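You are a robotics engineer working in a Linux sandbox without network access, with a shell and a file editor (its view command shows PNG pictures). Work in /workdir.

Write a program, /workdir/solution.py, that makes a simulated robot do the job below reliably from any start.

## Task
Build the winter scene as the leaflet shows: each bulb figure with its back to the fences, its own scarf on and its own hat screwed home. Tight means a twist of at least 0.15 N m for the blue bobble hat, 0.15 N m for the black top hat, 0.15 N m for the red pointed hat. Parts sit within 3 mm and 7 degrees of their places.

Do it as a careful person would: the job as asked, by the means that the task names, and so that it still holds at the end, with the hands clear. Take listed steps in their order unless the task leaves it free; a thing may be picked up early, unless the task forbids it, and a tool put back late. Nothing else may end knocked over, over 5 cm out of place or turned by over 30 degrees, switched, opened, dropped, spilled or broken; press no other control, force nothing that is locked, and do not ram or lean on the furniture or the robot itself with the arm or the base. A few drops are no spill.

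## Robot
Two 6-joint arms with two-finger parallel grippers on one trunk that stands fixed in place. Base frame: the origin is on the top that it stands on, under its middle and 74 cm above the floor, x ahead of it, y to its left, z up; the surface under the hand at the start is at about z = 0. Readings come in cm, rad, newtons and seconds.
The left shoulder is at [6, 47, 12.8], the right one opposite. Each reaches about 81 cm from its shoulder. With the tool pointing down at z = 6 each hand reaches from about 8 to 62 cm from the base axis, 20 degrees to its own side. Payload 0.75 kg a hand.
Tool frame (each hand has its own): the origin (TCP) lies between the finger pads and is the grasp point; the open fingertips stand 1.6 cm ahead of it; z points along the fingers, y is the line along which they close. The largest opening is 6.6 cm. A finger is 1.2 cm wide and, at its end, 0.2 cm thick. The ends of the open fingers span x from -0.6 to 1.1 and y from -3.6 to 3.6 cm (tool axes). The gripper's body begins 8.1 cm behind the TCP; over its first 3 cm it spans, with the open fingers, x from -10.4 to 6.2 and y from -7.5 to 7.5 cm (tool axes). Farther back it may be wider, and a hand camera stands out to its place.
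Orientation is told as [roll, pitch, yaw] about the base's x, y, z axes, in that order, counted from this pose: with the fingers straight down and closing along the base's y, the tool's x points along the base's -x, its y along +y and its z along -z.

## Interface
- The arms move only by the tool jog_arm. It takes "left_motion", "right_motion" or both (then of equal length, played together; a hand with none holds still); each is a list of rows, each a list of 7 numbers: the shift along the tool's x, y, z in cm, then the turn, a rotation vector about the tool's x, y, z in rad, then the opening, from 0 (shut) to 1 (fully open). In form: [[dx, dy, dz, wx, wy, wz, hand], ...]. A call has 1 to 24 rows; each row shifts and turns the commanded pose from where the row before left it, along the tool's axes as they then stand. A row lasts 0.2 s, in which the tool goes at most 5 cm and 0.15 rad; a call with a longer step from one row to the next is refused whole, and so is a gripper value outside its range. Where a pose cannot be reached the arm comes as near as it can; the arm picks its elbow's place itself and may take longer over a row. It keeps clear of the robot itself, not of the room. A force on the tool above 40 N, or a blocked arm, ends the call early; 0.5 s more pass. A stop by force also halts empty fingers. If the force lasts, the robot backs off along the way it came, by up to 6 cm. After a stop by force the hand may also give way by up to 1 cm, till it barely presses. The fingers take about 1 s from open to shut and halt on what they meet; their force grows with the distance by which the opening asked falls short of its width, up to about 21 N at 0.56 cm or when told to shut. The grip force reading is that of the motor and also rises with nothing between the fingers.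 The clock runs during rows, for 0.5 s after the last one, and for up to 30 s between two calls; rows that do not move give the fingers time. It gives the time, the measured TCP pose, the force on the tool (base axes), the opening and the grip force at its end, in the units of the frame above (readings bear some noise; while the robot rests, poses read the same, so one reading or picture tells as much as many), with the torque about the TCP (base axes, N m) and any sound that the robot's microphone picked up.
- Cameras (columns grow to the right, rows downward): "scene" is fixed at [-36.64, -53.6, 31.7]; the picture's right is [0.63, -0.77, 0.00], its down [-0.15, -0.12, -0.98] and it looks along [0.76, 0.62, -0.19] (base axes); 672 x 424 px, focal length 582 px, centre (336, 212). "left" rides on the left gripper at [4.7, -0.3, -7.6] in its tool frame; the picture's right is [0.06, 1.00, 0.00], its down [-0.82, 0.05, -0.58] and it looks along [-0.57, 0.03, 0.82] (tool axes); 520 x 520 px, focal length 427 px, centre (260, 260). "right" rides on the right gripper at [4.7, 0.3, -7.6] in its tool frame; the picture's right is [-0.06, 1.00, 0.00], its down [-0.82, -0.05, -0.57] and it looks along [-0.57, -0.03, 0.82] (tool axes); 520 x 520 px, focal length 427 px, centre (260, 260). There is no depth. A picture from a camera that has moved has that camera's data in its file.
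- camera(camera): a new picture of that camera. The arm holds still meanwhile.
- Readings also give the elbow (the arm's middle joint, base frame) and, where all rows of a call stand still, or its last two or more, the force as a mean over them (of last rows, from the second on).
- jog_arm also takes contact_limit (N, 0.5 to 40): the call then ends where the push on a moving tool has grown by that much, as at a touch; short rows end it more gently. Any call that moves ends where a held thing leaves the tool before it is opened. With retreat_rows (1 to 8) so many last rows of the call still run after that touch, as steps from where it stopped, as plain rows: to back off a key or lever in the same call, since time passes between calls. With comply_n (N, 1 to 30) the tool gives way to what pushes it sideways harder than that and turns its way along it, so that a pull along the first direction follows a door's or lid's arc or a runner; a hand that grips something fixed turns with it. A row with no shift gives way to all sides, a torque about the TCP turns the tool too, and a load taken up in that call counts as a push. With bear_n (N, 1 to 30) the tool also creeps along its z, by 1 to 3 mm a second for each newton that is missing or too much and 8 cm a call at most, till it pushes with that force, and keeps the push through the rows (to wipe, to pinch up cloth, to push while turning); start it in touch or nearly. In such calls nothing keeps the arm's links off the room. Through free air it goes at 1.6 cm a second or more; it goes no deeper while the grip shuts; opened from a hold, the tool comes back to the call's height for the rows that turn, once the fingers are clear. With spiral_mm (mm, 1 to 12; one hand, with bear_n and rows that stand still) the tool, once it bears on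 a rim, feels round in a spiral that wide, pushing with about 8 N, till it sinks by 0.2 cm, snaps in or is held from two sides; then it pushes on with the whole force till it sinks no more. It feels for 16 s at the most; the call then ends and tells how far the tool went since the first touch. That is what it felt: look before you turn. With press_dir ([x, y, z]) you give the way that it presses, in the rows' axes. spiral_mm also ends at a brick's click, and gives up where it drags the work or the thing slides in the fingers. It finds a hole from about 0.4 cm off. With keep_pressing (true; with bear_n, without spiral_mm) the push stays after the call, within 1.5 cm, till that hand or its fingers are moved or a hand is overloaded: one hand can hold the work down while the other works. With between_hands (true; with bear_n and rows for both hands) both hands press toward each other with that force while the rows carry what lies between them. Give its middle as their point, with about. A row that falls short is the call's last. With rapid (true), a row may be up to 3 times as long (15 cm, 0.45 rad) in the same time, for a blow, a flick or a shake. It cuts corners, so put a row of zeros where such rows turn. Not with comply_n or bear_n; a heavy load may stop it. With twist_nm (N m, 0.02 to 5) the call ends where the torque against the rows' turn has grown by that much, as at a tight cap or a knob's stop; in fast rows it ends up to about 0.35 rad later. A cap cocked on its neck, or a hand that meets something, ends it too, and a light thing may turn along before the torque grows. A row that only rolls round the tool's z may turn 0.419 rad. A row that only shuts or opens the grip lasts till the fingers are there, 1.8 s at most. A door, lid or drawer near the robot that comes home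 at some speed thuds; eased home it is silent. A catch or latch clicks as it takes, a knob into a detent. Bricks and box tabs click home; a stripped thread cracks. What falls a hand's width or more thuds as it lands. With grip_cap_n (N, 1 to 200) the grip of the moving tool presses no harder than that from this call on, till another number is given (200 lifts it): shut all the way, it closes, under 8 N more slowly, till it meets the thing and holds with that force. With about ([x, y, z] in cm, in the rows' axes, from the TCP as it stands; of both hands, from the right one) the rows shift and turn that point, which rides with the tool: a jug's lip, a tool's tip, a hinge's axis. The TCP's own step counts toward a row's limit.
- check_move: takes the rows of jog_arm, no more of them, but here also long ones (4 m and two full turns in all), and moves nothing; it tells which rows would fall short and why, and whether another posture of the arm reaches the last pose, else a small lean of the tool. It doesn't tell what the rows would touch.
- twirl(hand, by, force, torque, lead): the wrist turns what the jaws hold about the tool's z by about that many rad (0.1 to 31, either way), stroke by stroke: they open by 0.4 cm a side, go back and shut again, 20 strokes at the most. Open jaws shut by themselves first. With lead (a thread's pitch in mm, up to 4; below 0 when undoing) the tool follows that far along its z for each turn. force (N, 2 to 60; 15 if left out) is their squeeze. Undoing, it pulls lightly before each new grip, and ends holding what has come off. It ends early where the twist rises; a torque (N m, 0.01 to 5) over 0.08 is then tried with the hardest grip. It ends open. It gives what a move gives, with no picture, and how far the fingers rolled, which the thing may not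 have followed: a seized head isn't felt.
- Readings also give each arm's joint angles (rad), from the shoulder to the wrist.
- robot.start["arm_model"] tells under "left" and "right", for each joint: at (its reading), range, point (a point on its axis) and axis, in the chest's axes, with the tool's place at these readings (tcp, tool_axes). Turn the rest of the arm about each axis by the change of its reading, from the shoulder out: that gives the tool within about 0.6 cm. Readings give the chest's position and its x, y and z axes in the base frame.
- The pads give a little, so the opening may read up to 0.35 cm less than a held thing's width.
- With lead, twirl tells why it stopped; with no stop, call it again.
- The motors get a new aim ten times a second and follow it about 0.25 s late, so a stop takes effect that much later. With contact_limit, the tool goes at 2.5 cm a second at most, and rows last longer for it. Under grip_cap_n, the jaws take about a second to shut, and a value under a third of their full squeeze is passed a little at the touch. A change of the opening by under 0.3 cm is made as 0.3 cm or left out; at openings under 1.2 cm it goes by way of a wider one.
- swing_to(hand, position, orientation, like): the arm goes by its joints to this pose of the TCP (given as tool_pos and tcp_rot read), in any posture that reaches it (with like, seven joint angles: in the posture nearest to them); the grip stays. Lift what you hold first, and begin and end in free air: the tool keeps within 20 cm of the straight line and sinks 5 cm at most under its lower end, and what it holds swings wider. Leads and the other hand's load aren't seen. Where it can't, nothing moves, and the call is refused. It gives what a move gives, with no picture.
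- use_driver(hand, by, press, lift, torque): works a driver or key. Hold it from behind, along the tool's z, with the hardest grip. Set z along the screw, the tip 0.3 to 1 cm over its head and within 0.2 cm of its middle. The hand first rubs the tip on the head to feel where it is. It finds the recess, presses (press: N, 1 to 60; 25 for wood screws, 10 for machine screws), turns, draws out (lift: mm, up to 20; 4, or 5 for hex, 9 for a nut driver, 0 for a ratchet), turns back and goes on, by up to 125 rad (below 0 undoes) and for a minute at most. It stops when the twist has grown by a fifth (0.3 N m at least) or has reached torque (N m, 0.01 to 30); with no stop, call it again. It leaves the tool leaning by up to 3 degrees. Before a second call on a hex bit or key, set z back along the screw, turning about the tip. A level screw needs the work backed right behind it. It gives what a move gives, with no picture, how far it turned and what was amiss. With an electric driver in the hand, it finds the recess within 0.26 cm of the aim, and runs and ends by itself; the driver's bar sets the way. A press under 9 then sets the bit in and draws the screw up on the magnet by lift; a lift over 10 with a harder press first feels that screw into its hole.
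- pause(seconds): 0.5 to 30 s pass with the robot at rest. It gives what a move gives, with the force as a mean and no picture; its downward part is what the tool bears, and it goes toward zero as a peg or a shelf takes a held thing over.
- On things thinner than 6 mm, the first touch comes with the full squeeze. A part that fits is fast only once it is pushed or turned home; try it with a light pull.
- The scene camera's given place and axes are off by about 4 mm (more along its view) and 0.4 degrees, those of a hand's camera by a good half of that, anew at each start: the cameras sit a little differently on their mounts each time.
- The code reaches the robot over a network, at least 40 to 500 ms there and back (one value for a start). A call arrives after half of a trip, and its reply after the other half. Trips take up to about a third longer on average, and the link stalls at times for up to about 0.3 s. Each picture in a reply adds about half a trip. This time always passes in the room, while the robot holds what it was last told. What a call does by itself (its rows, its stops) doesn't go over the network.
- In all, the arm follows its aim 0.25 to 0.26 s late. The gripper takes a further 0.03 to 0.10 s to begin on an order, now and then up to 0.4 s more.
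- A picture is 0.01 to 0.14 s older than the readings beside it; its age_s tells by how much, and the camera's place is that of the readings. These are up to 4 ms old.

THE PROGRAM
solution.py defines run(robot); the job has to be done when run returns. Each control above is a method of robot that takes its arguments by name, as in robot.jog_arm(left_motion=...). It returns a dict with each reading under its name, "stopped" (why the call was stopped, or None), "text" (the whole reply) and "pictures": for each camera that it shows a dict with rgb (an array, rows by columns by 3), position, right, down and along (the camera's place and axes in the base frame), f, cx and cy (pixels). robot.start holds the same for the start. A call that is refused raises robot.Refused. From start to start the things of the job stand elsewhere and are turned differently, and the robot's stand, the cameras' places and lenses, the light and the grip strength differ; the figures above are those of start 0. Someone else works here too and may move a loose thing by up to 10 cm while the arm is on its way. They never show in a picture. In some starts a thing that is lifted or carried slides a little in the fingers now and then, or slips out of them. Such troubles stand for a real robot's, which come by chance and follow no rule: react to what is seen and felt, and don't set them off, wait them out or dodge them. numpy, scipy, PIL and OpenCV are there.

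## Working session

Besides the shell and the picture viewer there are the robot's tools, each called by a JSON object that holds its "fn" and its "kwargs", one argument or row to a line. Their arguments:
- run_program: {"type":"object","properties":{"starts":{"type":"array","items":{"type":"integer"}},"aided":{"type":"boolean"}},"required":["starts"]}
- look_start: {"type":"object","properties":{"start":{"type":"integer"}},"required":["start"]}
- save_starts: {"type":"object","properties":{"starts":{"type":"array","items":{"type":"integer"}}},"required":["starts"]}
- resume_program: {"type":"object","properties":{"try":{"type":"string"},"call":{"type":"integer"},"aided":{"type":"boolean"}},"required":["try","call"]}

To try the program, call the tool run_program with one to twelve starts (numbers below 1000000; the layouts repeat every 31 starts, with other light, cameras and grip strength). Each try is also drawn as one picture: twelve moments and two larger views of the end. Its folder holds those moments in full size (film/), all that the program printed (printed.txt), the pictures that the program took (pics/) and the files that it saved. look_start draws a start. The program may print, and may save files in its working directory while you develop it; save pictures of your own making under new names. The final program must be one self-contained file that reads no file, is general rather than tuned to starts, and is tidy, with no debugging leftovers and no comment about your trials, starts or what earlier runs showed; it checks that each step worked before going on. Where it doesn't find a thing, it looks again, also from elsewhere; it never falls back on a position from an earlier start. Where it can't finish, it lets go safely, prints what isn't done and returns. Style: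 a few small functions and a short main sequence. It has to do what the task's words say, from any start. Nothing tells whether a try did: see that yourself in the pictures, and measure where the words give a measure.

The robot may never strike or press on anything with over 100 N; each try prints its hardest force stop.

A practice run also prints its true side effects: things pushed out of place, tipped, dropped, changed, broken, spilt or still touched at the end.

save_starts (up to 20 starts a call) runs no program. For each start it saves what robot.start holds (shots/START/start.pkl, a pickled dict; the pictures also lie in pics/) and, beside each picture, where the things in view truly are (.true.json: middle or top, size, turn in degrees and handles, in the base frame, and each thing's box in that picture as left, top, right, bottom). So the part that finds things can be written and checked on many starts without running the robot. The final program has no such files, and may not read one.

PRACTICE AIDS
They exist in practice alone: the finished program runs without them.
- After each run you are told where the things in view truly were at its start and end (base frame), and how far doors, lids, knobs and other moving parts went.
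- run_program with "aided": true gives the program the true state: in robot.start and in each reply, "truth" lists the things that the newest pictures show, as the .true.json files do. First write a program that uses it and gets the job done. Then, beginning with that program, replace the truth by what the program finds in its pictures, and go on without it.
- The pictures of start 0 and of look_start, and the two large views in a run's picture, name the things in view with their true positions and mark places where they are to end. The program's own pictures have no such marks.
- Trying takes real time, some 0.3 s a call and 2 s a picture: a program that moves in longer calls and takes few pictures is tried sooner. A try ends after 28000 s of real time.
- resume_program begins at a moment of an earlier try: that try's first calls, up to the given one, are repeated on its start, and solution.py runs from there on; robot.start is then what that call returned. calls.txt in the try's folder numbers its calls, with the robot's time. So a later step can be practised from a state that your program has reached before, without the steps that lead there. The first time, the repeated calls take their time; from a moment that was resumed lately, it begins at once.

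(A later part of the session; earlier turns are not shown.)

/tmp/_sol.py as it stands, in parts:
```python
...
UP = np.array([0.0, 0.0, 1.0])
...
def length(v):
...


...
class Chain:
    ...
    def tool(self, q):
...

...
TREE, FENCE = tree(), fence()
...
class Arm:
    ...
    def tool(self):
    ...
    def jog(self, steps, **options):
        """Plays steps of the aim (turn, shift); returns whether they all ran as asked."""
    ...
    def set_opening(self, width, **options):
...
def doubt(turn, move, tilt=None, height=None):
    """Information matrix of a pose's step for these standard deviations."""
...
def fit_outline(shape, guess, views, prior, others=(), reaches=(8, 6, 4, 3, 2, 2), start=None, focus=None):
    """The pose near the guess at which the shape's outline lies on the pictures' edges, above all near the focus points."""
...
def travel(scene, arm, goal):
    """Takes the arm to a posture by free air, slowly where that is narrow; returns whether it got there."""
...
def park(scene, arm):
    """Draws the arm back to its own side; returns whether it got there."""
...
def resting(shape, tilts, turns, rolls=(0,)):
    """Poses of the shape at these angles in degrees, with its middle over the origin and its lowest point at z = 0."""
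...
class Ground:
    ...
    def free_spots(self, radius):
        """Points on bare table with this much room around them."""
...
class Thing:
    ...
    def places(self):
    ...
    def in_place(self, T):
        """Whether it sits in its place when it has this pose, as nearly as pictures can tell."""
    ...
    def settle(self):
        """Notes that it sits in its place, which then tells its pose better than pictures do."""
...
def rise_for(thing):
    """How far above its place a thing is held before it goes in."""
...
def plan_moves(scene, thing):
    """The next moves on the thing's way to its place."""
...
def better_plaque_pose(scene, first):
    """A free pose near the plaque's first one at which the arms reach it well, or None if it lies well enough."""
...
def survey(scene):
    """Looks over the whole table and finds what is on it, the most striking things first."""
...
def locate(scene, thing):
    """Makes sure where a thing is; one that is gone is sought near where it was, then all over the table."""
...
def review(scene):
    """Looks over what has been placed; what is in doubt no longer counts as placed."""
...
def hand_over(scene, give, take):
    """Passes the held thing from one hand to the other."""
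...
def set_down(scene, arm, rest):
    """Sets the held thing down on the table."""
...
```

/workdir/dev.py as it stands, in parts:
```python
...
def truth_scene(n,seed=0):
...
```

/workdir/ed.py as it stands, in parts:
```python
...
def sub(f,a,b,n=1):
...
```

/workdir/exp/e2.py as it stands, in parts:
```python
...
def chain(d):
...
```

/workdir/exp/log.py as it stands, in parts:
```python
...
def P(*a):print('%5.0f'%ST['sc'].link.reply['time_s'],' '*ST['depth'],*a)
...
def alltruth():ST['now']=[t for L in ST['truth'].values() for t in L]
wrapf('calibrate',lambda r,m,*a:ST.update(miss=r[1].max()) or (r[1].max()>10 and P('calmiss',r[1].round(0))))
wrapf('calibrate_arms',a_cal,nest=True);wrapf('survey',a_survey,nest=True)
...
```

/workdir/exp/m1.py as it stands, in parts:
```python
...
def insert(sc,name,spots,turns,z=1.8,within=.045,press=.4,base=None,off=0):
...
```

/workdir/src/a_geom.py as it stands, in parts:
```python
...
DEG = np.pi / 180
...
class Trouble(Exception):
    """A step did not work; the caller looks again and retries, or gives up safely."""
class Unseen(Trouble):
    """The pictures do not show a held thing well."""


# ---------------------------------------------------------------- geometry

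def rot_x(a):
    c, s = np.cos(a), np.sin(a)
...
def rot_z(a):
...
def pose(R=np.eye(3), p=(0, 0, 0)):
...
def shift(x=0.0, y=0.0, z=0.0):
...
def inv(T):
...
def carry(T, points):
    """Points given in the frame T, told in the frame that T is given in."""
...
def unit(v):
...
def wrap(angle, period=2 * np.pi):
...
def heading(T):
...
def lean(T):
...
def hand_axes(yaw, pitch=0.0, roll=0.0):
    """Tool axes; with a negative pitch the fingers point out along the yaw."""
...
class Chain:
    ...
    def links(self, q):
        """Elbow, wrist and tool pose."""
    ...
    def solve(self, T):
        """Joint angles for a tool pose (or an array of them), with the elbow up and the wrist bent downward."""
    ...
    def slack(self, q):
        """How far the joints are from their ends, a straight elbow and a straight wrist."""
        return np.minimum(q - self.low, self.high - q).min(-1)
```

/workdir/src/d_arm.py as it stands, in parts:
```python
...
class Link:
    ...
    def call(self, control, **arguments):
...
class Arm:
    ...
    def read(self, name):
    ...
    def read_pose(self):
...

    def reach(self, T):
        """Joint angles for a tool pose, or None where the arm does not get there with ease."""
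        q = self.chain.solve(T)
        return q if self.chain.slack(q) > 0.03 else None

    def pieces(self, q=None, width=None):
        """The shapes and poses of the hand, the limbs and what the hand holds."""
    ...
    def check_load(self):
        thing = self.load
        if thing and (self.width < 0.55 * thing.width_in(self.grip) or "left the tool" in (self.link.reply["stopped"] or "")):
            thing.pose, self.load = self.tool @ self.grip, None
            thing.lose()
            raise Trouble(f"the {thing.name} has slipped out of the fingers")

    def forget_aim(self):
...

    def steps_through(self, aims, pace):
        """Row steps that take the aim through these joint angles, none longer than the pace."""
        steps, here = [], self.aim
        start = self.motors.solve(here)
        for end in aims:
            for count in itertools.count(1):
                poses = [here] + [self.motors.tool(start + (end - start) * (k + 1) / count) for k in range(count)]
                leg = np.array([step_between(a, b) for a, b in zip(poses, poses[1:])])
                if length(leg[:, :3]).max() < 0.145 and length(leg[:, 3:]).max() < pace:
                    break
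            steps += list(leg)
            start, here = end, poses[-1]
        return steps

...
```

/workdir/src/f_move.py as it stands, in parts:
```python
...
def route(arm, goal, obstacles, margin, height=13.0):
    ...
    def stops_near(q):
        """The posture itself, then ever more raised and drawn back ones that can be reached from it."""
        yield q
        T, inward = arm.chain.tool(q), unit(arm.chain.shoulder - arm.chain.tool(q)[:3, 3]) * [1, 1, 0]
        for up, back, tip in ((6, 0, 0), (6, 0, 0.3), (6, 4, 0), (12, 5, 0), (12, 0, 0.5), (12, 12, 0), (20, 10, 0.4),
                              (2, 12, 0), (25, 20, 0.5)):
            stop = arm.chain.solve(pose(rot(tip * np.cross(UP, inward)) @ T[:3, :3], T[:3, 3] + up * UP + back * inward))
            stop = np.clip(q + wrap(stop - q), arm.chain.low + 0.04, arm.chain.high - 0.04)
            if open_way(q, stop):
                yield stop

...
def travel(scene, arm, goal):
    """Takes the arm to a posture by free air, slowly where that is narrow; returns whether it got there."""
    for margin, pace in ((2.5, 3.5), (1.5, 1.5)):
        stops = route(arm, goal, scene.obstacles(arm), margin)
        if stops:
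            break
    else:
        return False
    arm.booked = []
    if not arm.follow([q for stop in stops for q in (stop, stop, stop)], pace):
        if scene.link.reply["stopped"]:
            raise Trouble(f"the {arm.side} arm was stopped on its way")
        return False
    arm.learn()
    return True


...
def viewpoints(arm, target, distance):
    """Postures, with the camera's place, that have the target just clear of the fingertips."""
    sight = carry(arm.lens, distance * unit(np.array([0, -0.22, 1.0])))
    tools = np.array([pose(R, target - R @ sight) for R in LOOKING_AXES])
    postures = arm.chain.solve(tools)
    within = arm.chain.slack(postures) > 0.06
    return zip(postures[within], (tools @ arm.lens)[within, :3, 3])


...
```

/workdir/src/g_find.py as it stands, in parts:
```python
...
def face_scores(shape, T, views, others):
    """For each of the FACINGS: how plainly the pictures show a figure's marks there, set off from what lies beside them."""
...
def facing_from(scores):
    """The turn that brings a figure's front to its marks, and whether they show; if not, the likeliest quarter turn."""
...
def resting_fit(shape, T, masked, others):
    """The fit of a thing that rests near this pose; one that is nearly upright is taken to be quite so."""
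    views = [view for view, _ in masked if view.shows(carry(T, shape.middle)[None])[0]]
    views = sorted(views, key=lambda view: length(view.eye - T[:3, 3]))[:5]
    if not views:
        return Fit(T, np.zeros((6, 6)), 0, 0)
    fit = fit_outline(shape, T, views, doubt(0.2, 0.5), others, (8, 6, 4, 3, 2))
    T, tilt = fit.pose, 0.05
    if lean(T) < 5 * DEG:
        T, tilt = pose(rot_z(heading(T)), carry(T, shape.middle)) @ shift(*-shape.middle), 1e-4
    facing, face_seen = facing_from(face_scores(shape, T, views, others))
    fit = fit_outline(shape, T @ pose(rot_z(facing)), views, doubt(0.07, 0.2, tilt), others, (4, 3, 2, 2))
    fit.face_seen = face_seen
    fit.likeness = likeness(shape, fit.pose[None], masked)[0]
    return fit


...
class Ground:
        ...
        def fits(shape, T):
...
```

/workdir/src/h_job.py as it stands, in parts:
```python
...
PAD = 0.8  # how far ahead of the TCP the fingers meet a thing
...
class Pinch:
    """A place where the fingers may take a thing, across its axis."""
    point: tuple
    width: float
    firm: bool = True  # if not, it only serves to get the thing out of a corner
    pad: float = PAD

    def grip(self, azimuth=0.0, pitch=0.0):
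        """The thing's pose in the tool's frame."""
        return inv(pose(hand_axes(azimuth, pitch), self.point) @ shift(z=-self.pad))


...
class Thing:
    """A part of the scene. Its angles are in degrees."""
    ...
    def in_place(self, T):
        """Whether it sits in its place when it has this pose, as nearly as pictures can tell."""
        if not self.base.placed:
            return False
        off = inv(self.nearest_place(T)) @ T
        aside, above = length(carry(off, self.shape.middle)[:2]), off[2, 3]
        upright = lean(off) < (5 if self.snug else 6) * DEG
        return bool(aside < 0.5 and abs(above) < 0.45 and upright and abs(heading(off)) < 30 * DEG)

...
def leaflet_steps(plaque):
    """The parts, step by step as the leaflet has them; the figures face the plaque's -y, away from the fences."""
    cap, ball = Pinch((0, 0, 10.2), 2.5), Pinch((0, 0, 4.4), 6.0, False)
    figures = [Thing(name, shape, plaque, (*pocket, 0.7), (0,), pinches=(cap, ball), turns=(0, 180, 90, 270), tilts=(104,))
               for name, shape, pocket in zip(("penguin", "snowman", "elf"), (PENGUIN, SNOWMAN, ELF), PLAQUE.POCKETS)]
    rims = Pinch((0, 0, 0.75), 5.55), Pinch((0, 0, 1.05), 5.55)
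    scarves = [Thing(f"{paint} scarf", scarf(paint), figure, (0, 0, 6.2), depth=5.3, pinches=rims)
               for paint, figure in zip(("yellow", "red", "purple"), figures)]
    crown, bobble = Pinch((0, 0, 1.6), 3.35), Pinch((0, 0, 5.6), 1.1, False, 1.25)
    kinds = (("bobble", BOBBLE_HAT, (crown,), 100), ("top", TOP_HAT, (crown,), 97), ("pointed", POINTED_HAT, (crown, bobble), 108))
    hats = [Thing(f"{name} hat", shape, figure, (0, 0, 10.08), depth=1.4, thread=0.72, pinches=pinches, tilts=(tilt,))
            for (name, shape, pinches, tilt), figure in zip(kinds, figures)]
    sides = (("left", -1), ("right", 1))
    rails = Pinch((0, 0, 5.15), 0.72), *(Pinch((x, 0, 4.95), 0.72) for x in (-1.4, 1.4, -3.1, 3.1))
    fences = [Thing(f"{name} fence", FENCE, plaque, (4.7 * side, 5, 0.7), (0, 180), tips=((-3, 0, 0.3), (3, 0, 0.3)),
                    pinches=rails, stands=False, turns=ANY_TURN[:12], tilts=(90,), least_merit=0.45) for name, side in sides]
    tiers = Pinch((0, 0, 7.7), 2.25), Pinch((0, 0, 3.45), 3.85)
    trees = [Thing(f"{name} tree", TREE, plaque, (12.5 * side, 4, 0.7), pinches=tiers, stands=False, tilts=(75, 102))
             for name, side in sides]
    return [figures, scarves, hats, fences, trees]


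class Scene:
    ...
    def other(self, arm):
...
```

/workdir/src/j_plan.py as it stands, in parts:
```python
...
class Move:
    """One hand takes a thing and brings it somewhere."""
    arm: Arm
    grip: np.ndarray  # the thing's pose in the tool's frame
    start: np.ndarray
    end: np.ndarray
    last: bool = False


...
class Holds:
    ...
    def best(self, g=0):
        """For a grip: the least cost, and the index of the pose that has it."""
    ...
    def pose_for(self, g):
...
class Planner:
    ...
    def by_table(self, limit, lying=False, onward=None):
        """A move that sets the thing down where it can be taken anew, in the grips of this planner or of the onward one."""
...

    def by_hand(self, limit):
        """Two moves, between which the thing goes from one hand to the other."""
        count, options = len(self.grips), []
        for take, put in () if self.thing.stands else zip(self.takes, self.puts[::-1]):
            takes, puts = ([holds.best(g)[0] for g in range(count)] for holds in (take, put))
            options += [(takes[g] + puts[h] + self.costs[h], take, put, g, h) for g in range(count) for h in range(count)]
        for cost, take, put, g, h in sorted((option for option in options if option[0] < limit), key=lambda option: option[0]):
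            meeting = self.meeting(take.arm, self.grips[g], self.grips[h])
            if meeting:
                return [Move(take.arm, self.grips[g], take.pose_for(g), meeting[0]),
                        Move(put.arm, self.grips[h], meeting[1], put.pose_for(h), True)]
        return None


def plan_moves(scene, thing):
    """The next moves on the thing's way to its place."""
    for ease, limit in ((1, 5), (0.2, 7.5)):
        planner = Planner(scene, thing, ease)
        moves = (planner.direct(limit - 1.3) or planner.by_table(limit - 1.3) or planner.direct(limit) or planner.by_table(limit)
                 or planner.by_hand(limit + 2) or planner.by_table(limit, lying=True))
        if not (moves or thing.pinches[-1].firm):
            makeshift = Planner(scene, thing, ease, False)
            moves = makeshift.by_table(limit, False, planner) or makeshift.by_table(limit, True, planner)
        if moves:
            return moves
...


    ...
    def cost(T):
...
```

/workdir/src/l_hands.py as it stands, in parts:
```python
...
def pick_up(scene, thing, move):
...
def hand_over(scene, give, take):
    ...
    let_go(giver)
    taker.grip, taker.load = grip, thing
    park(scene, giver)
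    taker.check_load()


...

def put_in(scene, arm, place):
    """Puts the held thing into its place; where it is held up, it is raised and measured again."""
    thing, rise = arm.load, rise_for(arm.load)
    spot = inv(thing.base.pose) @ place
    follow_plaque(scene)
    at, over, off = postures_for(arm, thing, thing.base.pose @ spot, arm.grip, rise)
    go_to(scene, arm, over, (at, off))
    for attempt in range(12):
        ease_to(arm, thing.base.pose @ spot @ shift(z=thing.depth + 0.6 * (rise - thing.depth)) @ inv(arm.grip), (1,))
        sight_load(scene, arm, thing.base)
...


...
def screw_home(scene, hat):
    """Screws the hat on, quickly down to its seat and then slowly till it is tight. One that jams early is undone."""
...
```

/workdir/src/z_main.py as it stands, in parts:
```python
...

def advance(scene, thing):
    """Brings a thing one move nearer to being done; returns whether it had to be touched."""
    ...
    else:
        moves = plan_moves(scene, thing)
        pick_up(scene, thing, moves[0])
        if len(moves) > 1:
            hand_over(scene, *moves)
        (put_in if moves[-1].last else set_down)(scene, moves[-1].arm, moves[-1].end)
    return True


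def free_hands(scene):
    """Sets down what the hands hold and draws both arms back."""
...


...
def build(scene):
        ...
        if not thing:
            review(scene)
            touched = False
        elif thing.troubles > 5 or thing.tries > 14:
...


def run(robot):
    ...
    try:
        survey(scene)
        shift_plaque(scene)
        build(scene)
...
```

```bash
cd /workdir && cp -r src old/src_0640 && cat ed.py && cat > _e.py <<'E'
from ed import sub
# elbow
sub('src/a_geom.py','''        return np.minimum(q - self.low, self.high - q).min(-1)
''','''        return np.minimum(q - self.low, self.high - q).min(-1)

    def eased(self, q):
        """The nearest posture that is fit for quick moves, in which a stretched elbow could snap through."""
        return np.clip(q, self.low + [0.06, 0.06, 0.27, 0.06, 0.06, 0.06], self.high - 0.06)
''')
sub('src/f_move.py','''            stop = np.clip(q + wrap(stop - q), arm.chain.low + 0.04, arm.chain.high - 0.04)
''','''            stop = arm.chain.eased(q + wrap(stop - q))
''')
sub('src/f_move.py','''    within = arm.chain.slack(postures) > 0.06
''','''    within = (arm.chain.eased(postures) == postures).all(1)
''')
sub('src/f_move.py','''returns whether it got there."""
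    for margin, pace''','''returns whether it got there."""
    arm.mend_elbow()
    for margin, pace''')
sub('src/d_arm.py','''    def steps_through(self''','''    def mend_elbow(self):
        """Bends the elbow back if it has snapped through; rows cannot do that."""
        if self.read("joint angles")[3] < self.motors.crook + 0.05:
            T = shift(*2 * unit(self.motors.shoulder - self.motors.links(self.q)[1])) @ self.read_pose()
            self.link.call("swing_to", hand=self.side, position=T[:3, 3].tolist(), orientation=self.read("tcp_rot").tolist(),
                           like=np.insert(self.motors.solve(T), 2, 0).tolist())
            self.forget_aim()
            self.aim = T

    def steps_through(self''')
sub('src/d_arm.py','''    def reach(self, T):
        """Joint angles for a tool pose, or None where the arm does not get there with ease."""
        q = self.chain.solve(T)
        return q if self.chain.slack(q) > 0.03 else None

''','')
# lean
sub('src/g_find.py','''one that is nearly upright is taken to be quite so."""''','''one that is nearly upright is taken to be quite so, if that fits."""''')
sub('src/g_find.py','''    fit = fit_outline(shape, T, views, doubt(0.2, 0.5), others, (8, 6, 4, 3, 2))
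    T, tilt = fit.pose, 0.05
    if lean(T) < 5 * DEG:
        T, tilt = pose(rot_z(heading(T)), carry(T, shape.middle)) @ shift(*-shape.middle), 1e-4
    facing, face_seen = facing_from(face_scores(shape, T, views, others))
    fit = fit_outline(shape, T @ pose(rot_z(facing)), views, doubt(0.07, 0.2, tilt), others, (4, 3, 2, 2))
    fit.face_seen = face_seen
''','''    T = fit_outline(shape, T, views, doubt(0.2, 0.5), others, (8, 6, 4, 3, 2)).pose
    upright = pose(rot_z(heading(T)), carry(T, shape.middle)) @ shift(*-shape.middle)
    starts = [(upright, 1e-4)] * int(lean(T) < 5 * DEG) + [(T, 0.05)] * int(lean(T) > 2.5 * DEG)
    facing, face_seen = facing_from(face_scores(shape, starts[0][0], views, others))
    fit = max((fit_outline(shape, S @ pose(rot_z(facing)), views, doubt(0.07, 0.2, tilt), others, (4, 3, 2, 2)) for S, tilt in starts),
              key=lambda fit: fit.support + 0.06 * (lean(fit.pose) < DEG))
    fit.face_seen = face_seen
''')
sub('src/h_job.py','''        upright = lean(off) < (5 if self.snug else 6) * DEG
''','''        upright = lean(off) < (0.25 / self.shape.middle[2] if not self.stands else (5 if self.snug else 6) * DEG)
''')
# lying fence
sub('src/h_job.py','''    """A place where the fingers may take a thing, across its axis."""''','''    """A place where the fingers may take a thing."""''')
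sub('src/h_job.py','''    pad: float = PAD

''','''    pad: float = PAD
    roll: float = 0.0  # at 0 they close across the thing's axis, at a right angle along it

''')
sub('src/h_job.py','''inv(pose(hand_axes(azimuth, pitch), self.point)''','''inv(pose(rot_z(azimuth) @ rot_x(self.roll) @ hand_axes(0, pitch), self.point)''')
sub('src/h_job.py','''    fences = [Thing(''','''    picket = (Pinch((0, 0, 4.0), 4.6, False, 1.35, roll * DEG) for roll in (90, -90))
    fence_pinches = (*rails, *picket)
    fences = [Thing(''')
sub('src/h_job.py','pinches=rails,','pinches=fence_pinches,')
sub('src/j_plan.py',open('src/j_plan.py').read().split('    def by_hand(self, limit):')[1].split('\n\n\ndef plan_moves')[0].join(['    def by_hand(self, limit):','']),
'''    def ends(self, all_holds):
        """Each way to take the thing or to put it in, as a move that stays where it is, with its cost."""
        last = all_holds is self.puts
        for holds, (g, grip) in itertools.product(all_holds, enumerate(self.grips)):
            yield holds.best(g)[0] + last * self.costs[g], Move(holds.arm, grip, holds.pose_for(g), holds.pose_for(g), last)

    def linked(self, moves):
        """Lets each of the moves end where the next one can take over; returns whether that is possible."""
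        for give, take in itertools.pairwise(moves):
            meeting = self.meeting(give.arm, give.grip, take.grip)
            if not meeting:
                return False
            give.end, take.start = meeting
        return True

    def by_hand(self, limit, onward=None):
        """Moves between which the thing goes to the other hand and, if need be, back; the later ones in the onward grips."""
        onward = onward or self
        pairs = () if self.thing.stands else itertools.product(self.ends(self.takes), onward.ends(onward.puts))
        options = sorted(((a + b + 1.5 * (first.arm is last.arm), first, last) for (a, first), (b, last) in pairs if a + b < limit),
                         key=lambda option: option[0])
        for _, first, last in options[:60]:
            mate = self.scene.other(first.arm)
            between = [[]] if last.arm is mate else [[Move(mate, grip)] for grip in onward.grips[np.argsort(onward.costs)]]
            for middle in between:
                if self.linked([first, *middle, last]):
                    return [first, *middle, last]
        return None''')
sub('src/j_plan.py','''    start: np.ndarray
    end: np.ndarray
''','''    start: np.ndarray = None
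    end: np.ndarray = None
''')
sub('src/j_plan.py','''            moves = makeshift.by_table(limit, False, planner) or makeshift.by_table(limit, True, planner)
''','''            moves = (makeshift.by_table(limit, False, planner) or makeshift.by_hand(limit + 2, planner)
                     or makeshift.by_table(limit, True, planner))
''')
# main
sub('src/z_main.py','''        if len(moves) > 1:
            hand_over(scene, *moves)
        (put_in if moves[-1].last else set_down)(scene, moves[-1].arm, moves[-1].end)
''','''        for give, take in itertools.pairwise(moves):
            persist(hand_over, scene, give, take)
        if moves[-1].last:
            persist(put_in, scene, moves[-1].arm, spot)
        else:
            set_down(scene, moves[-1].arm, moves[-1].end)
''')
E
python _e.py; grep -n "reach(" src/*.py
```

```text
import re
def sub(f,a,b,n=1):
    s=open(f).read();assert s.count(a)>=1,(f,a);assert n==0 or s.count(a)==n,(f,a,s.count(a));open(f,'w').write(s.replace(a,b))
```

```bash
cd /workdir && cat > _e.py <<'E'
from ed import sub
sub('src/a_geom.py','''    """The pictures do not show a held thing well."""
''','''    """The pictures do not show a held thing well."""


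class Dropped(Trouble):
    """A held thing has left the fingers."""
''')
sub('src/d_arm.py','raise Trouble(f"the {thing.name} has slipped','raise Dropped(f"the {thing.name} has slipped')
sub('src/l_hands.py','''    taker.grip, taker.load = grip, thing
    park(scene, giver)
    taker.check_load()
''','''    taker.grip, taker.load = grip, thing
    taker.check_load()
''')
sub('src/l_hands.py','''def put_in(scene, arm, place):
    """Puts the held thing into its place; where it is held up, it is raised and measured again."""
    thing, rise = arm.load, rise_for(arm.load)
    spot = inv(thing.base.pose) @ place
''','''def put_in(scene, arm, spot):
    """Puts the held thing into its place, given in its base's frame; where it is held up, it is raised and measured again."""
    thing, rise = arm.load, rise_for(arm.load)
''')
sub('src/l_hands.py','for attempt in range(12):\n        ease_to','for attempt in range(10):\n        ease_to')
s=open('src/z_main.py').read()
a=s.index('def advance');b=s.index('def free_hands')
s=s[:a]+'''def persist(action, *arguments):
    """Does something, and up to twice more if it gives trouble, unless a held thing has been lost."""
    for _ in range(2):
        try:
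            return action(*arguments)
        except Dropped:
            raise
        except Trouble as trouble:
            print(f"Trying again: {trouble}.")
    return action(*arguments)


def bring(scene, thing):
    """Takes a thing to its place, or to where it can be taken better."""
    *_, last = moves = plan_moves(scene, thing)
    spot = inv(thing.base.pose) @ last.end
    pick_up(scene, thing, moves[0])
    for give, take in itertools.pairwise(moves):
        persist(hand_over, scene, give, take)
        park(scene, give.arm)
    if last.last:
        persist(put_in, scene, last.arm, spot)
    else:
        set_down(scene, last.arm, last.end)


def advance(scene, thing):
    """Brings a thing one move nearer to being done; returns whether it had to be touched."""
    locate(scene, thing)
    if not thing.in_place(thing.pose):
        (straighten if thing.caught else bring)(scene, thing)
        return True
    thing.settle()
    if thing.done:
        return False
    screw_home(scene, thing)
    return True


'''+s[b:]
s=s.replace('''            review(scene)
            touched''','''            persist(review, scene)
            touched''').replace('''                review(scene)
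''','''                persist(review, scene)
''').replace('        survey(scene)\n','        persist(survey, scene)\n').replace('last.last','final.last').replace('last.end','final.end').replace('last.arm','final.arm').replace('*_, last = moves = plan_moves(scene, thing)','moves = plan_moves(scene, thing)\n    final = moves[-1]')
open('src/z_main.py','w').write(s)
sub('exp/log.py',"ST.update(miss=r[1].max()) or (r[1].max()>10","ST.update(miss=r[1].max(initial=0)) or (r[1].max(initial=0)>10")
E
python _e.py; cat src/z_main.py | sed -n 1,60p; cat build.sh dev.py; cat _p1.py
```

```text
# ---------------------------------------------------------------- main sequence

def persist(action, *arguments):
    """Does something, and up to twice more if it gives trouble, unless a held thing has been lost."""
    for _ in range(2):
        try:
            return action(*arguments)
        except Dropped:
            raise
        except Trouble as trouble:
            print(f"Trying again: {trouble}.")
    return action(*arguments)


def bring(scene, thing):
    """Takes a thing to its place, or to where it can be taken better."""
    moves = plan_moves(scene, thing)
    final = moves[-1]
    spot = inv(thing.base.pose) @ final.end
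    pick_up(scene, thing, moves[0])
    for give, take in itertools.pairwise(moves):
        persist(hand_over, scene, give, take)
        park(scene, give.arm)
    if final.last:
        persist(put_in, scene, final.arm, spot)
    else:
        set_down(scene, final.arm, final.end)


def advance(scene, thing):
    """Brings a thing one move nearer to being done; returns whether it had to be touched."""
    locate(scene, thing)
    if not thing.in_place(thing.pose):
        (straighten if thing.caught else bring)(scene, thing)
        return True
    thing.settle()
    if thing.done:
        return False
    screw_home(scene, thing)
    return True


def free_hands(scene):
    """Sets down what the hands hold and draws both arms back."""
    for arm in scene.arms:
        with suppress(Trouble):
            if arm.load:
                put_away(scene, arm)
    for arm in scene.arms:
        with suppress(Trouble):
            park(scene, arm)


def next_thing(scene):
    """Of the earliest step that is not finished, the part that has given the least trouble."""
    for step in scene.steps:
        undone = [thing for thing in step if not thing.done]
        if undone:
#!/bin/bash
# usage: build.sh [dev files...]  -> solution.py
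cd /workdir; cat src/[a-y]_*.py "$@" > solution.py; python3 -c "import ast;ast.parse(open('solution.py').read())"; wc -l solution.py
import glob,pickle,sys,time,json,os
import numpy as np
src=''.join(open(f).read() for f in sorted(glob.glob('/workdir/src/[a-y]_*.py')))
open('/tmp/_sol.py','w').write(src)
exec(compile(src,'/tmp/_sol.py','exec'))
from mont import mont
np.set_printoptions(precision=2,suppress=True,linewidth=170)
class Fake:
    def __init__(s,start): s.start=start
def arms_for(start):
    r=Fake(start);return {s:Arm(Link(r),s) for s in('left','right')}
def view_of(A,l):
    a=A[l['side']];a.link.reply=l['read'];p=dict(l['pic'])
    if p['rgb'].ndim<3:p['rgb']=cv2.imdecode(p['rgb'],1)
    v=View(a,p);o=other(A,l);v.tools={a:a.tool,o:o.tool};v.robot=o.pieces()+a.pieces()[3:5]+[(ARM_BASE,shift(6,y)) for y in(47,-47)];return v
def draw(view,pieces,scale=1,im=None,col=(0,255,0),hide=True):
    if im is None: im=cv2.resize(view.rgb[:,:,::-1],None,fx=scale,fy=scale,interpolation=cv2.INTER_CUBIC)
    for shape,T in pieces:
        P,N,_=shape.outline(carry(inv(T),view.eye));W=carry(T,P)
        ok=~hidden(view.eye,W+.12*N@T[:3,:3].T,[(shape,T)]) if hide and shape is not PLAQUE else np.ones(len(W),bool)
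        ok&=(W-view.eye)@view.pose[:3,2]>.5
        for u in ((view.pixels(W[ok])+.5)*scale).astype(int):
            if 0<=u[0]<im.shape[1] and 0<=u[1]<im.shape[0]: im[u[1]:u[1]+1+(scale>1),u[0]:u[0]+1+(scale>1)]=col
    return im
def calib_log(A,log,verbose=True):
    S=[];pl=None
    for l in log:
        v=view_of(A,l);t=time.time();f=sight_plaque(v,pl)
        if f is None:
            if verbose:print('miss')
            continue
        S.append((v,inv(v.pose)@f.pose,f.information));t1=time.time()
        pl,each=calibrate(list(A.values()),S,f.pose if pl is None else pl)
        if verbose:print(l['side'],f.count,round(f.support,2),pl[:2,3],round(heading(pl)/DEG,2),each.max().round(1),round(t1-t,1),round(time.time()-t1,1))
    if verbose:
        for a in A.values():print(a.offsets/DEG,a.mount_error[:3]/DEG,a.mount_error[3:])
    return pl
def load(d,cal=False):
    if not d.startswith('runs') and not os.path.exists(d): d=glob.glob(f'runs/{int(d):03d}_*')[0]
    A=arms_for(pickle.load(open(d+'/start.pkl','rb')));c=pickle.load(open(d+'/cal.pkl','rb'))
    for s in A:A[s].assume(c[s] if len(c[s])>2 else np.r_[c[s][0],c[s][1],np.zeros(5)])
    log=pickle.load(open(d+'/log.pkl','rb'))
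    for s in A:
        V=[view_of(A,l) for l in log if l['side']==s and l['tag']=='cal']
        A[s].table_colour=c[s+'_col'] if s+'_col' in c else table_colour(V,c['plaque']) if V else np.array([135,143,143.])
    return A,[l for l in log if cal or l['tag']!='cal'],c
def other(A,l):
    o=A['left' if l['side']=='right' else 'right'];o.link.reply=l['other'];return o
def ortho(v,T,ru,rv,ppc=50,gam=.6,step=1):
    us=np.arange(ru[0],ru[1],1/ppc);vs=np.arange(rv[1],rv[0],-1/ppc)
    P=np.zeros((len(vs),len(us),3));P[...,0]=us[None];P[...,2]=vs[:,None]
    u=v.pixels(carry(T,P)).astype(np.float32)
    im=cv2.remap(np.clip((v.rgb[:,:,::-1]/255.)**gam*255,0,255).astype(np.uint8),u,None,cv2.INTER_CUBIC)
    for u in np.arange(np.ceil(ru[0]),ru[1],step):
        x=int((u-ru[0])*ppc);im[::4,min(x,im.shape[1]-1)]=(255,0,255);cv2.putText(im,'%g'%u,(x+2,12),0,.4,(0,0,255))
    for u in np.arange(np.ceil(rv[0]),rv[1],step):
        x=int((rv[1]-u)*ppc);im[min(x,im.shape[0]-1),::4]=(255,0,255);cv2.putText(im,'%g'%u,(2,x-2),0,.4,(0,0,255))
    return im
def facing(v,p):
    d=p-v.eye;return pose(rot_z(np.arctan2(d[1],d[0])-np.pi/2),p)
class Kin:
    """kinematic stand-in"""
    def __init__(s,start):
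        s.start=start;s.T={};s.r={k:v for k,v in start.items() if k not in('pictures','arm_model')};s.r['stopped']=None;s.r['text']='';s.calls=0;s.rows=0
        f=Fake(start);s.A={k:Arm(Link(f),k) for k in('left','right')}
        for k,a in s.A.items():s.T[k]=a.read_pose()
    def jog_arm(s,left_motion=None,right_motion=None,**k):
        s.calls+=1
        for side,rows in(('left',left_motion),('right',right_motion)):
            if rows is None:continue
            for r in rows:
                assert length(r[:3])<=5 and(length(r[3:6])<=.15 or (length(r[3:5])<1e-9 and abs(r[5])<=.419)),r
                s.T[side]=nudged(s.T[side],np.r_[r[3:6],r[:3]]);s.r[side+'_grip_width']=r[6]*6.6;s.rows+=1
            s.r[side+'_tool_pos']=s.T[side][:3,3].copy();s.r[side+'_tcp_rot']=Rotation.from_matrix(s.T[side][:3,:3]@FINGERS_DOWN).as_euler('xyz')
        return dict(s.r)
    def camera(s,camera):
        C=s.T[camera]@s.A[camera].mount;p=dict(s.start['pictures'][camera]);p.update(position=C[:3,3],right=C[:3,0],down=C[:3,1],along=C[:3,2])
        return dict(pictures={camera:p},truth=[])

def truth_of(log):
    T={}
    for l in log:
        for t in l['truth'] or []:T[(t['name'],tuple(np.round(t['centre'])))]=t
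    return list(T.values())
SH={'penguin':PENGUIN,'snowman':SNOWMAN,'elf':ELF,'tree':TREE,'fence':FENCE,'yellow scarf':scarf('yellow'),'red scarf':scarf('red'),'purple':scarf('purple'),'bobble':BOBBLE_HAT,'top hat':TOP_HAT,'pointed':POINTED_HAT,'figure b':FIGURE_BOARD,'hat board':HAT_BOARD,'leaflet':LEAFLET}
def true_things(log,c):
    TT=[t for t in truth_of(log) if 'yaw' in t];t=[t for t in TT if 'plaque' in t['name']][0]
    G=c['plaque']@inv(pose(rot_z(t['yaw']*DEG),[*t['centre'][:2],0]));out=[]
    for t in TT:
        for k,sh in SH.items():
            if k in t['name']:out.append((k,sh,G@pose(rot_z(t['yaw']*DEG),t['centre'])@shift(*-sh.middle),t))
    return out
def true_pose(log,i,c,w,sh,TT=None):
    t=[t for t in c['truth'] if 'plaque' in t['name']][0];G=c['plaque']@inv(pose(rot_z(t['yaw']*DEG),[*t['centre'][:2],0]))
    t=min((t for t in log[i]['truth'] if w in t['name']),key=lambda t:length(np.array(t['centre'])-c['plaque'][:3,3]-[0,0,7])+20*(t['tilt']>30))
    return G@pose(rot_z(t['yaw']*DEG),t['centre'])@shift(*-sh.middle)
def crop(v,pieces,p,r=100,z=2,hide=True):
    im=draw(v,pieces,z,hide=hide);u=(v.pixels(np.array(p))+.5)*z
    up=v.pixels(np.array(p)+UP)-v.pixels(np.array(p));M=cv2.getRotationMatrix2D(tuple(map(float,u)),np.arctan2(up[0],-up[1])/DEG,1);M[:,2]+=r*z-u
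    return cv2.warpAffine(im,M,(2*r*z,2*r*z),flags=cv2.INTER_NEAREST)

def edges_img(v,shape,T,p,others=(),r=58,z=4,reach=3):
    im=cv2.resize(np.clip((v.rgb[:,:,::-1]/255.)**.6*255,0,255).astype(np.uint8),None,fx=z,fy=z,interpolation=cv2.INTER_CUBIC)
    P,N,pa=shape.outline(carry(inv(T),v.eye));W=carry(T,P);O=N@T[:3,:3].T
    ok=~(hidden(v.eye,W+.12*O,[] if shape is PLAQUE else[(shape,T)])|hidden(v.eye,W,[*others,*v.robot],.1))
    off,sc,lo,fo=v.find_edges(W[ok],O[ok],pa[ok],reach);u=v.pixels(W[ok]);d=unit((O[ok]@v.pose[:3,:3])[:,:2])
    for a,b,o,f in zip(u,d,off,fo):
        c=tuple(((a+.5)*z).astype(int));cv2.circle(im,c,1,(0,255,0) if f else(0,0,255),-1)
        if f:cv2.line(im,c,tuple(((a+b*o*4+.5)*z).astype(int)),(255,0,255),1)
    u=(v.pixels(np.array(p))+.5)*z;up=v.pixels(np.array(p)+UP)-v.pixels(np.array(p));M=cv2.getRotationMatrix2D(tuple(map(float,u)),np.arctan2(up[0],-up[1])/DEG,1);M[:,2]+=r*z-u
    return cv2.warpAffine(im,M,(2*r*z,2*r*z))
class Sc:pass
def offline_fit(A,log,c,idx,w,sh,guess=None,tips=None,hole=None):
    V=[view_of(A,log[i]) for i in idx];h=V[-1].arm;sc=Sc();sc.plaque=Thing('p',PLAQUE,pose=c['plaque'])
    T=true_pose(log,idx[0],c,w,sh) if guess is None else guess
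    V=lined_up(sc,V,[(sh,T)],None if hole is None else carry(c['plaque'],hole));V=[v.moved(V[-1].tools[h]@inv(v.tools[h])) for v in V]
    return V,T,sc.plaque.pose,refit(Thing('x',sh),T,V,[],tips=tips)

def shot_truth(n):
    T=[]
    for g in glob.glob(f'/workdir/shots/{n}/pics/*.true.json'):
        j=json.load(open(g));T+=j if isinstance(j,list) else j.get('things',j)
    return list({(t['name'],tuple(np.round(t['centre']))):t for t in T}.values())
def key_of(th):return {'purple scarf':'purple','bobble hat':'bobble','pointed hat':'pointed'}.get(th.name,th.name.replace('left ','').replace('right ',''))
def truth_scene(n,seed=0):
    sc=Scene(Fake(pickle.load(open(f'/workdir/shots/{n}/start.pkl','rb'))));T=shot_truth(n);rg=np.random.default_rng(seed+n)
    def get(w,sh):
        t=[t for t in T if w in t['name']]
        if not t:return None
        t=t[0];T.remove(t);R=rot_z(t['yaw']*DEG)
        if t['tilt']>5:
            def bad(R):
                P=[(sh,pose(R,t['centre'])@shift(*-sh.middle))];return abs(gap_between(P,[p for p in sc.pieces() if p[0] is not UNSEEN],lowest(P)))
            R=min((rot_z(rg.uniform(0,7))@rot_x(t['tilt']*DEG)@R for _ in range(12)),key=bad)
        return pose(R,t['centre'])@shift(*-sh.middle)
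    sc.plaque.pose=get('plaque',PLAQUE);H=get('hat board',HAT_BOARD);F=get('figure b',FIGURE_BOARD);F=shift(y=60)@H if F is None else F
    sc.furniture=[(FIGURE_BOARD,F),(HAT_BOARD,H),(LEAFLET,pose(rot_z(np.pi/2),(H[0,3]+25.5,H[1,3]+30,0))),(WALLS,shift(*(F+H)[:2,3]/2))]
    for th in sc.things:th.pose=get(key_of(th),th.shape)
    g=sc.ground=Ground.__new__(Ground);bare=np.ones(g.SIZE,np.float32);bare[:3]=0;bare[:,:20]=0;bare[:,-14:]=0;bare[62:]=0
    for sh,P in sc.furniture[:3]+[(PLAQUE,sc.plaque.pose)]:g.wipe(bare,P,sh.half[:2]+.5)
    for y in(-47,47):cv2.circle(bare,(y+58,0),12,0,-1)
    g.room=cv2.distanceTransform(bare.astype(np.uint8),cv2.DIST_L2,0)
    return sc
from dev import *
seed=int(sys.argv[2]) if len(sys.argv)>2 else 0
for n in eval(sys.argv[1]):
    sc=truth_scene(n,seed);out=[];t0=time.time()
    s0=plaque_slack(sc,sc.plaque.pose);T=better_plaque_pose(sc,sc.plaque.pose)
    if T is not None:out.append('plaque %.2f>%.2f by %s %.0f'%(s0,plaque_slack(sc,T),(T-sc.plaque.pose)[:2,3].round(1),wrap(heading(T)-heading(sc.plaque.pose))/DEG));sc.plaque.pose=T
    elif s0<.085:out.append('PLAQUE STUCK %.2f'%s0)
    for step in sc.steps:
        for th in step*2:
            if th.placed:continue
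            if th.pose is None:th.pose=th.places()[0];th.placed=True;continue
            s=''
            try:
                for k in range(4):
                    t=time.time();M=plan_moves(sc,th)
                    for m in M:
                        th.pose=m.end;p=carry(inv(m.grip),PAD*UP)
                        s+=' %s%.0f'%(m.arm.side[0],180-lean(m.grip)/DEG)+('@%.1f,%.1f'%(p[0],p[2]) if length(p-th.pinches[0][:3])>.1 else '')+('' if m.last else '>%s%s'%('L'*int(lean(m.end)>1),m.end[:3,3].round()))
                    s+=' (%.0fs)'%(time.time()-t) if time.time()-t>3 else ''
                    if m.last:th.pose=th.pose@shift(z=-th.thread);th.placed=True;break
                if k or len(M)>1 or lean(m.grip)<135*DEG:out.append(th.name+s)
            except Trouble as e:out.append(th.name+s+' FAIL(%.0fs)'%(time.time()-t))
    print(n,' | '.join(out),'%.0fs'%(time.time()-t0),flush=True)
```

```bash
cd /workdir && sed -i 's/th.pinches\[0\]\[:3\]/th.pinches[0].point/' _p1.py && cat > _c.py <<'E'
from dev import *
rg=np.random.default_rng(0)
for n in range(0,31,2):
    sc=truth_scene(n);T=better_plaque_pose(sc,sc.plaque.pose)
    if T is not None:sc.plaque.pose=T
    for step in sc.steps[:3]:
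        for th in step:th.pose=th.places()[0]@shift(z=-th.thread);th.placed=True
    th=sc.steps[3][rg.integers(2)];out=[]
    if th.pose is None:continue
    free=sc.ground.free_spots(4.5);a,b=th.middle,th.places()[0][:3,3]
    for k in range(3):
        c=a+(b-a)*rg.uniform()+rg.normal(size=3)*5;spot=free[length(free-c).argmin()]
        th.pose=shift(*spot)@resting(FENCE,(90,),(rg.uniform(0,360),))[0];t=time.time()
        try:s=' '.join('%s%.0f@%.1f'%(m.arm.side[0],180-lean(m.grip)/DEG,carry(inv(m.grip),PAD*UP)[0])+'!'*m.last for m in plan_moves(sc,th))
        except Trouble:s='FAIL'
        out.append('%s %s %.0fs'%(spot[:2],s,time.time()-t))
    print(n,' | '.join(out),flush=True)
E
time python _c.py
```

```text
0 [34. 19.] l90@0.2 r70@-3.1 l0@0.0! 4s | [38. 18.] l90@0.0 r70@-3.1 l0@0.0! 4s | [17. 30.] l90@0.0 r70@-3.1 l0@0.0! 4s
2 [24. 11.] l90@0.1 r70@-3.1 l0@0.0! 4s | [18. 22.] l90@0.0 r70@-3.1 l0@0.0! 4s | [24. 11.] l90@0.1 r70@-3.1 l0@0.0! 4s
6 [19. 32.] l90@0.1 r70@-3.1 l0@0.0! 5s | [30. 11.] l90@0.0 r70@-3.1 l0@0.0! 5s | [31. 12.] l90@0.1 r70@-3.1 l0@0.0! 4s
10 [35. 20.] l90@0.0 r70@-3.1 l0@0.0! 4s | [19. 34.] l90@0.1 r70@-3.1 l0@0.0! 4s | [19. 26.] l90@0.0 r70@-3.1 l0@0.0! 4s
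12 [19. 31.] l90@0.1 r70@-3.1 l0@0.0! 4s | [19. 32.] l90@0.1 r70@-3.1 l0@0.0! 4s | [30. 20.] FAIL 5s
14 [13. 32.] l90@0.0 r70@-3.1 l0@0.0! 4s | [13. 29.] l90@0.2 r70@-3.1 l0@0.0! 4s | [13. 29.] FAIL 4s
16 [47.  8.] l90@0.0 r30@3.1! 2s | [19. 18.] FAIL 13s | [30. 11.] l90@0.0 r30@3.1! 3s
18 [16. 20.] l90@0.1 r70@-3.1 l0@0.0! 4s | [16. 20.] l90@0.1 r70@-3.1 l0@0.0! 4s | [41. 20.] l90@0.1 r70@-3.1 l0@0.0! 4s
20 [15. 20.] l90@0.2 r70@-3.1 l0@0.0! 4s | [18. 23.] l90@0.0 r70@-3.1 l0@0.0! 4s | [27. 28.] l90@0.2 r70@-3.1 l0@0.0! 4s
22 [30. 21.] l90@0.0 r70@-3.1 l0@0.0! 4s | [31. 19.] l90@0.0 r70@-3.1 l0@0.0! 4s | [19. 37.] l90@0.0 r70@-3.1 l0@0.0! 4s
24 [27. 17.] l90@0.1 r70@-3.1 l0@0.0! 4s | [ 18. -11.] r90@0.3 l10@-3.1! 3s | [ 18. -11.] r90@0.3 l10@-3.1! 2s
26 [13. 32.] l90@0.0 r40@-3.1! 3s | [13.  4.] l90@-0.2 r40@-3.1! 6s | [13. 24.] l90@0.0 r40@-3.1! 6s
28 [35. 14.] FAIL 6s | [ 45. -10.] r90@0.0 l60@-3.1 r0@0.0! 4s | [25. 12.] l90@0.2 r70@-3.1 l0@0.0! 4s
30 [14. 25.] l90@0.1 r70@-3.1 l0@0.0! 4s | [40. 20.] l90@0.0 r70@-3.1 l0@0.0! 4s | [14. 32.] l90@0.1 r70@-3.1 l0@0.0! 4s
real	3m13.500s
user	3m1.676s
sys	0m1.019s
```

```bash
cd /workdir && cat > exp/drop.py <<'E'

# experiment: only some steps; each thing slips once on its way
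ONLY=[3,4];DROPPED=set();RG=np.random.default_rng(5)
def _build(sc,_b=build):
    sc.steps=[sc.steps[k] for k in ONLY];_b(sc)
build=_build
def _put_in(sc,arm,spot,_p=put_in):
    th=arm.load
    if th.name not in DROPPED:
        DROPPED.add(th.name);a,b=arm.tool[:3,3],(th.base.pose@spot)[:3,3]
        for _ in range(30):
            p=a+(b-a)*RG.uniform(.15,.85);p[2]=RG.uniform(17,22);q=arm.chain.solve(pose(arm.tool[:3,:3],p))
            if arm.chain.slack(q)>.1 and travel(sc,arm,q):break
        P('DROP',arm.tool[:3,3]);arm.load=None;arm.set_opening(arm.width+1.2);arm.jog([np.zeros(6)]*3);arm.load=th;arm.set_opening(0)
    return _p(sc,arm,spot)
put_in=_put_in
E
./build.sh src/z_main.py exp/log.py exp/drop.py
```

```text
2438 solution.py
```

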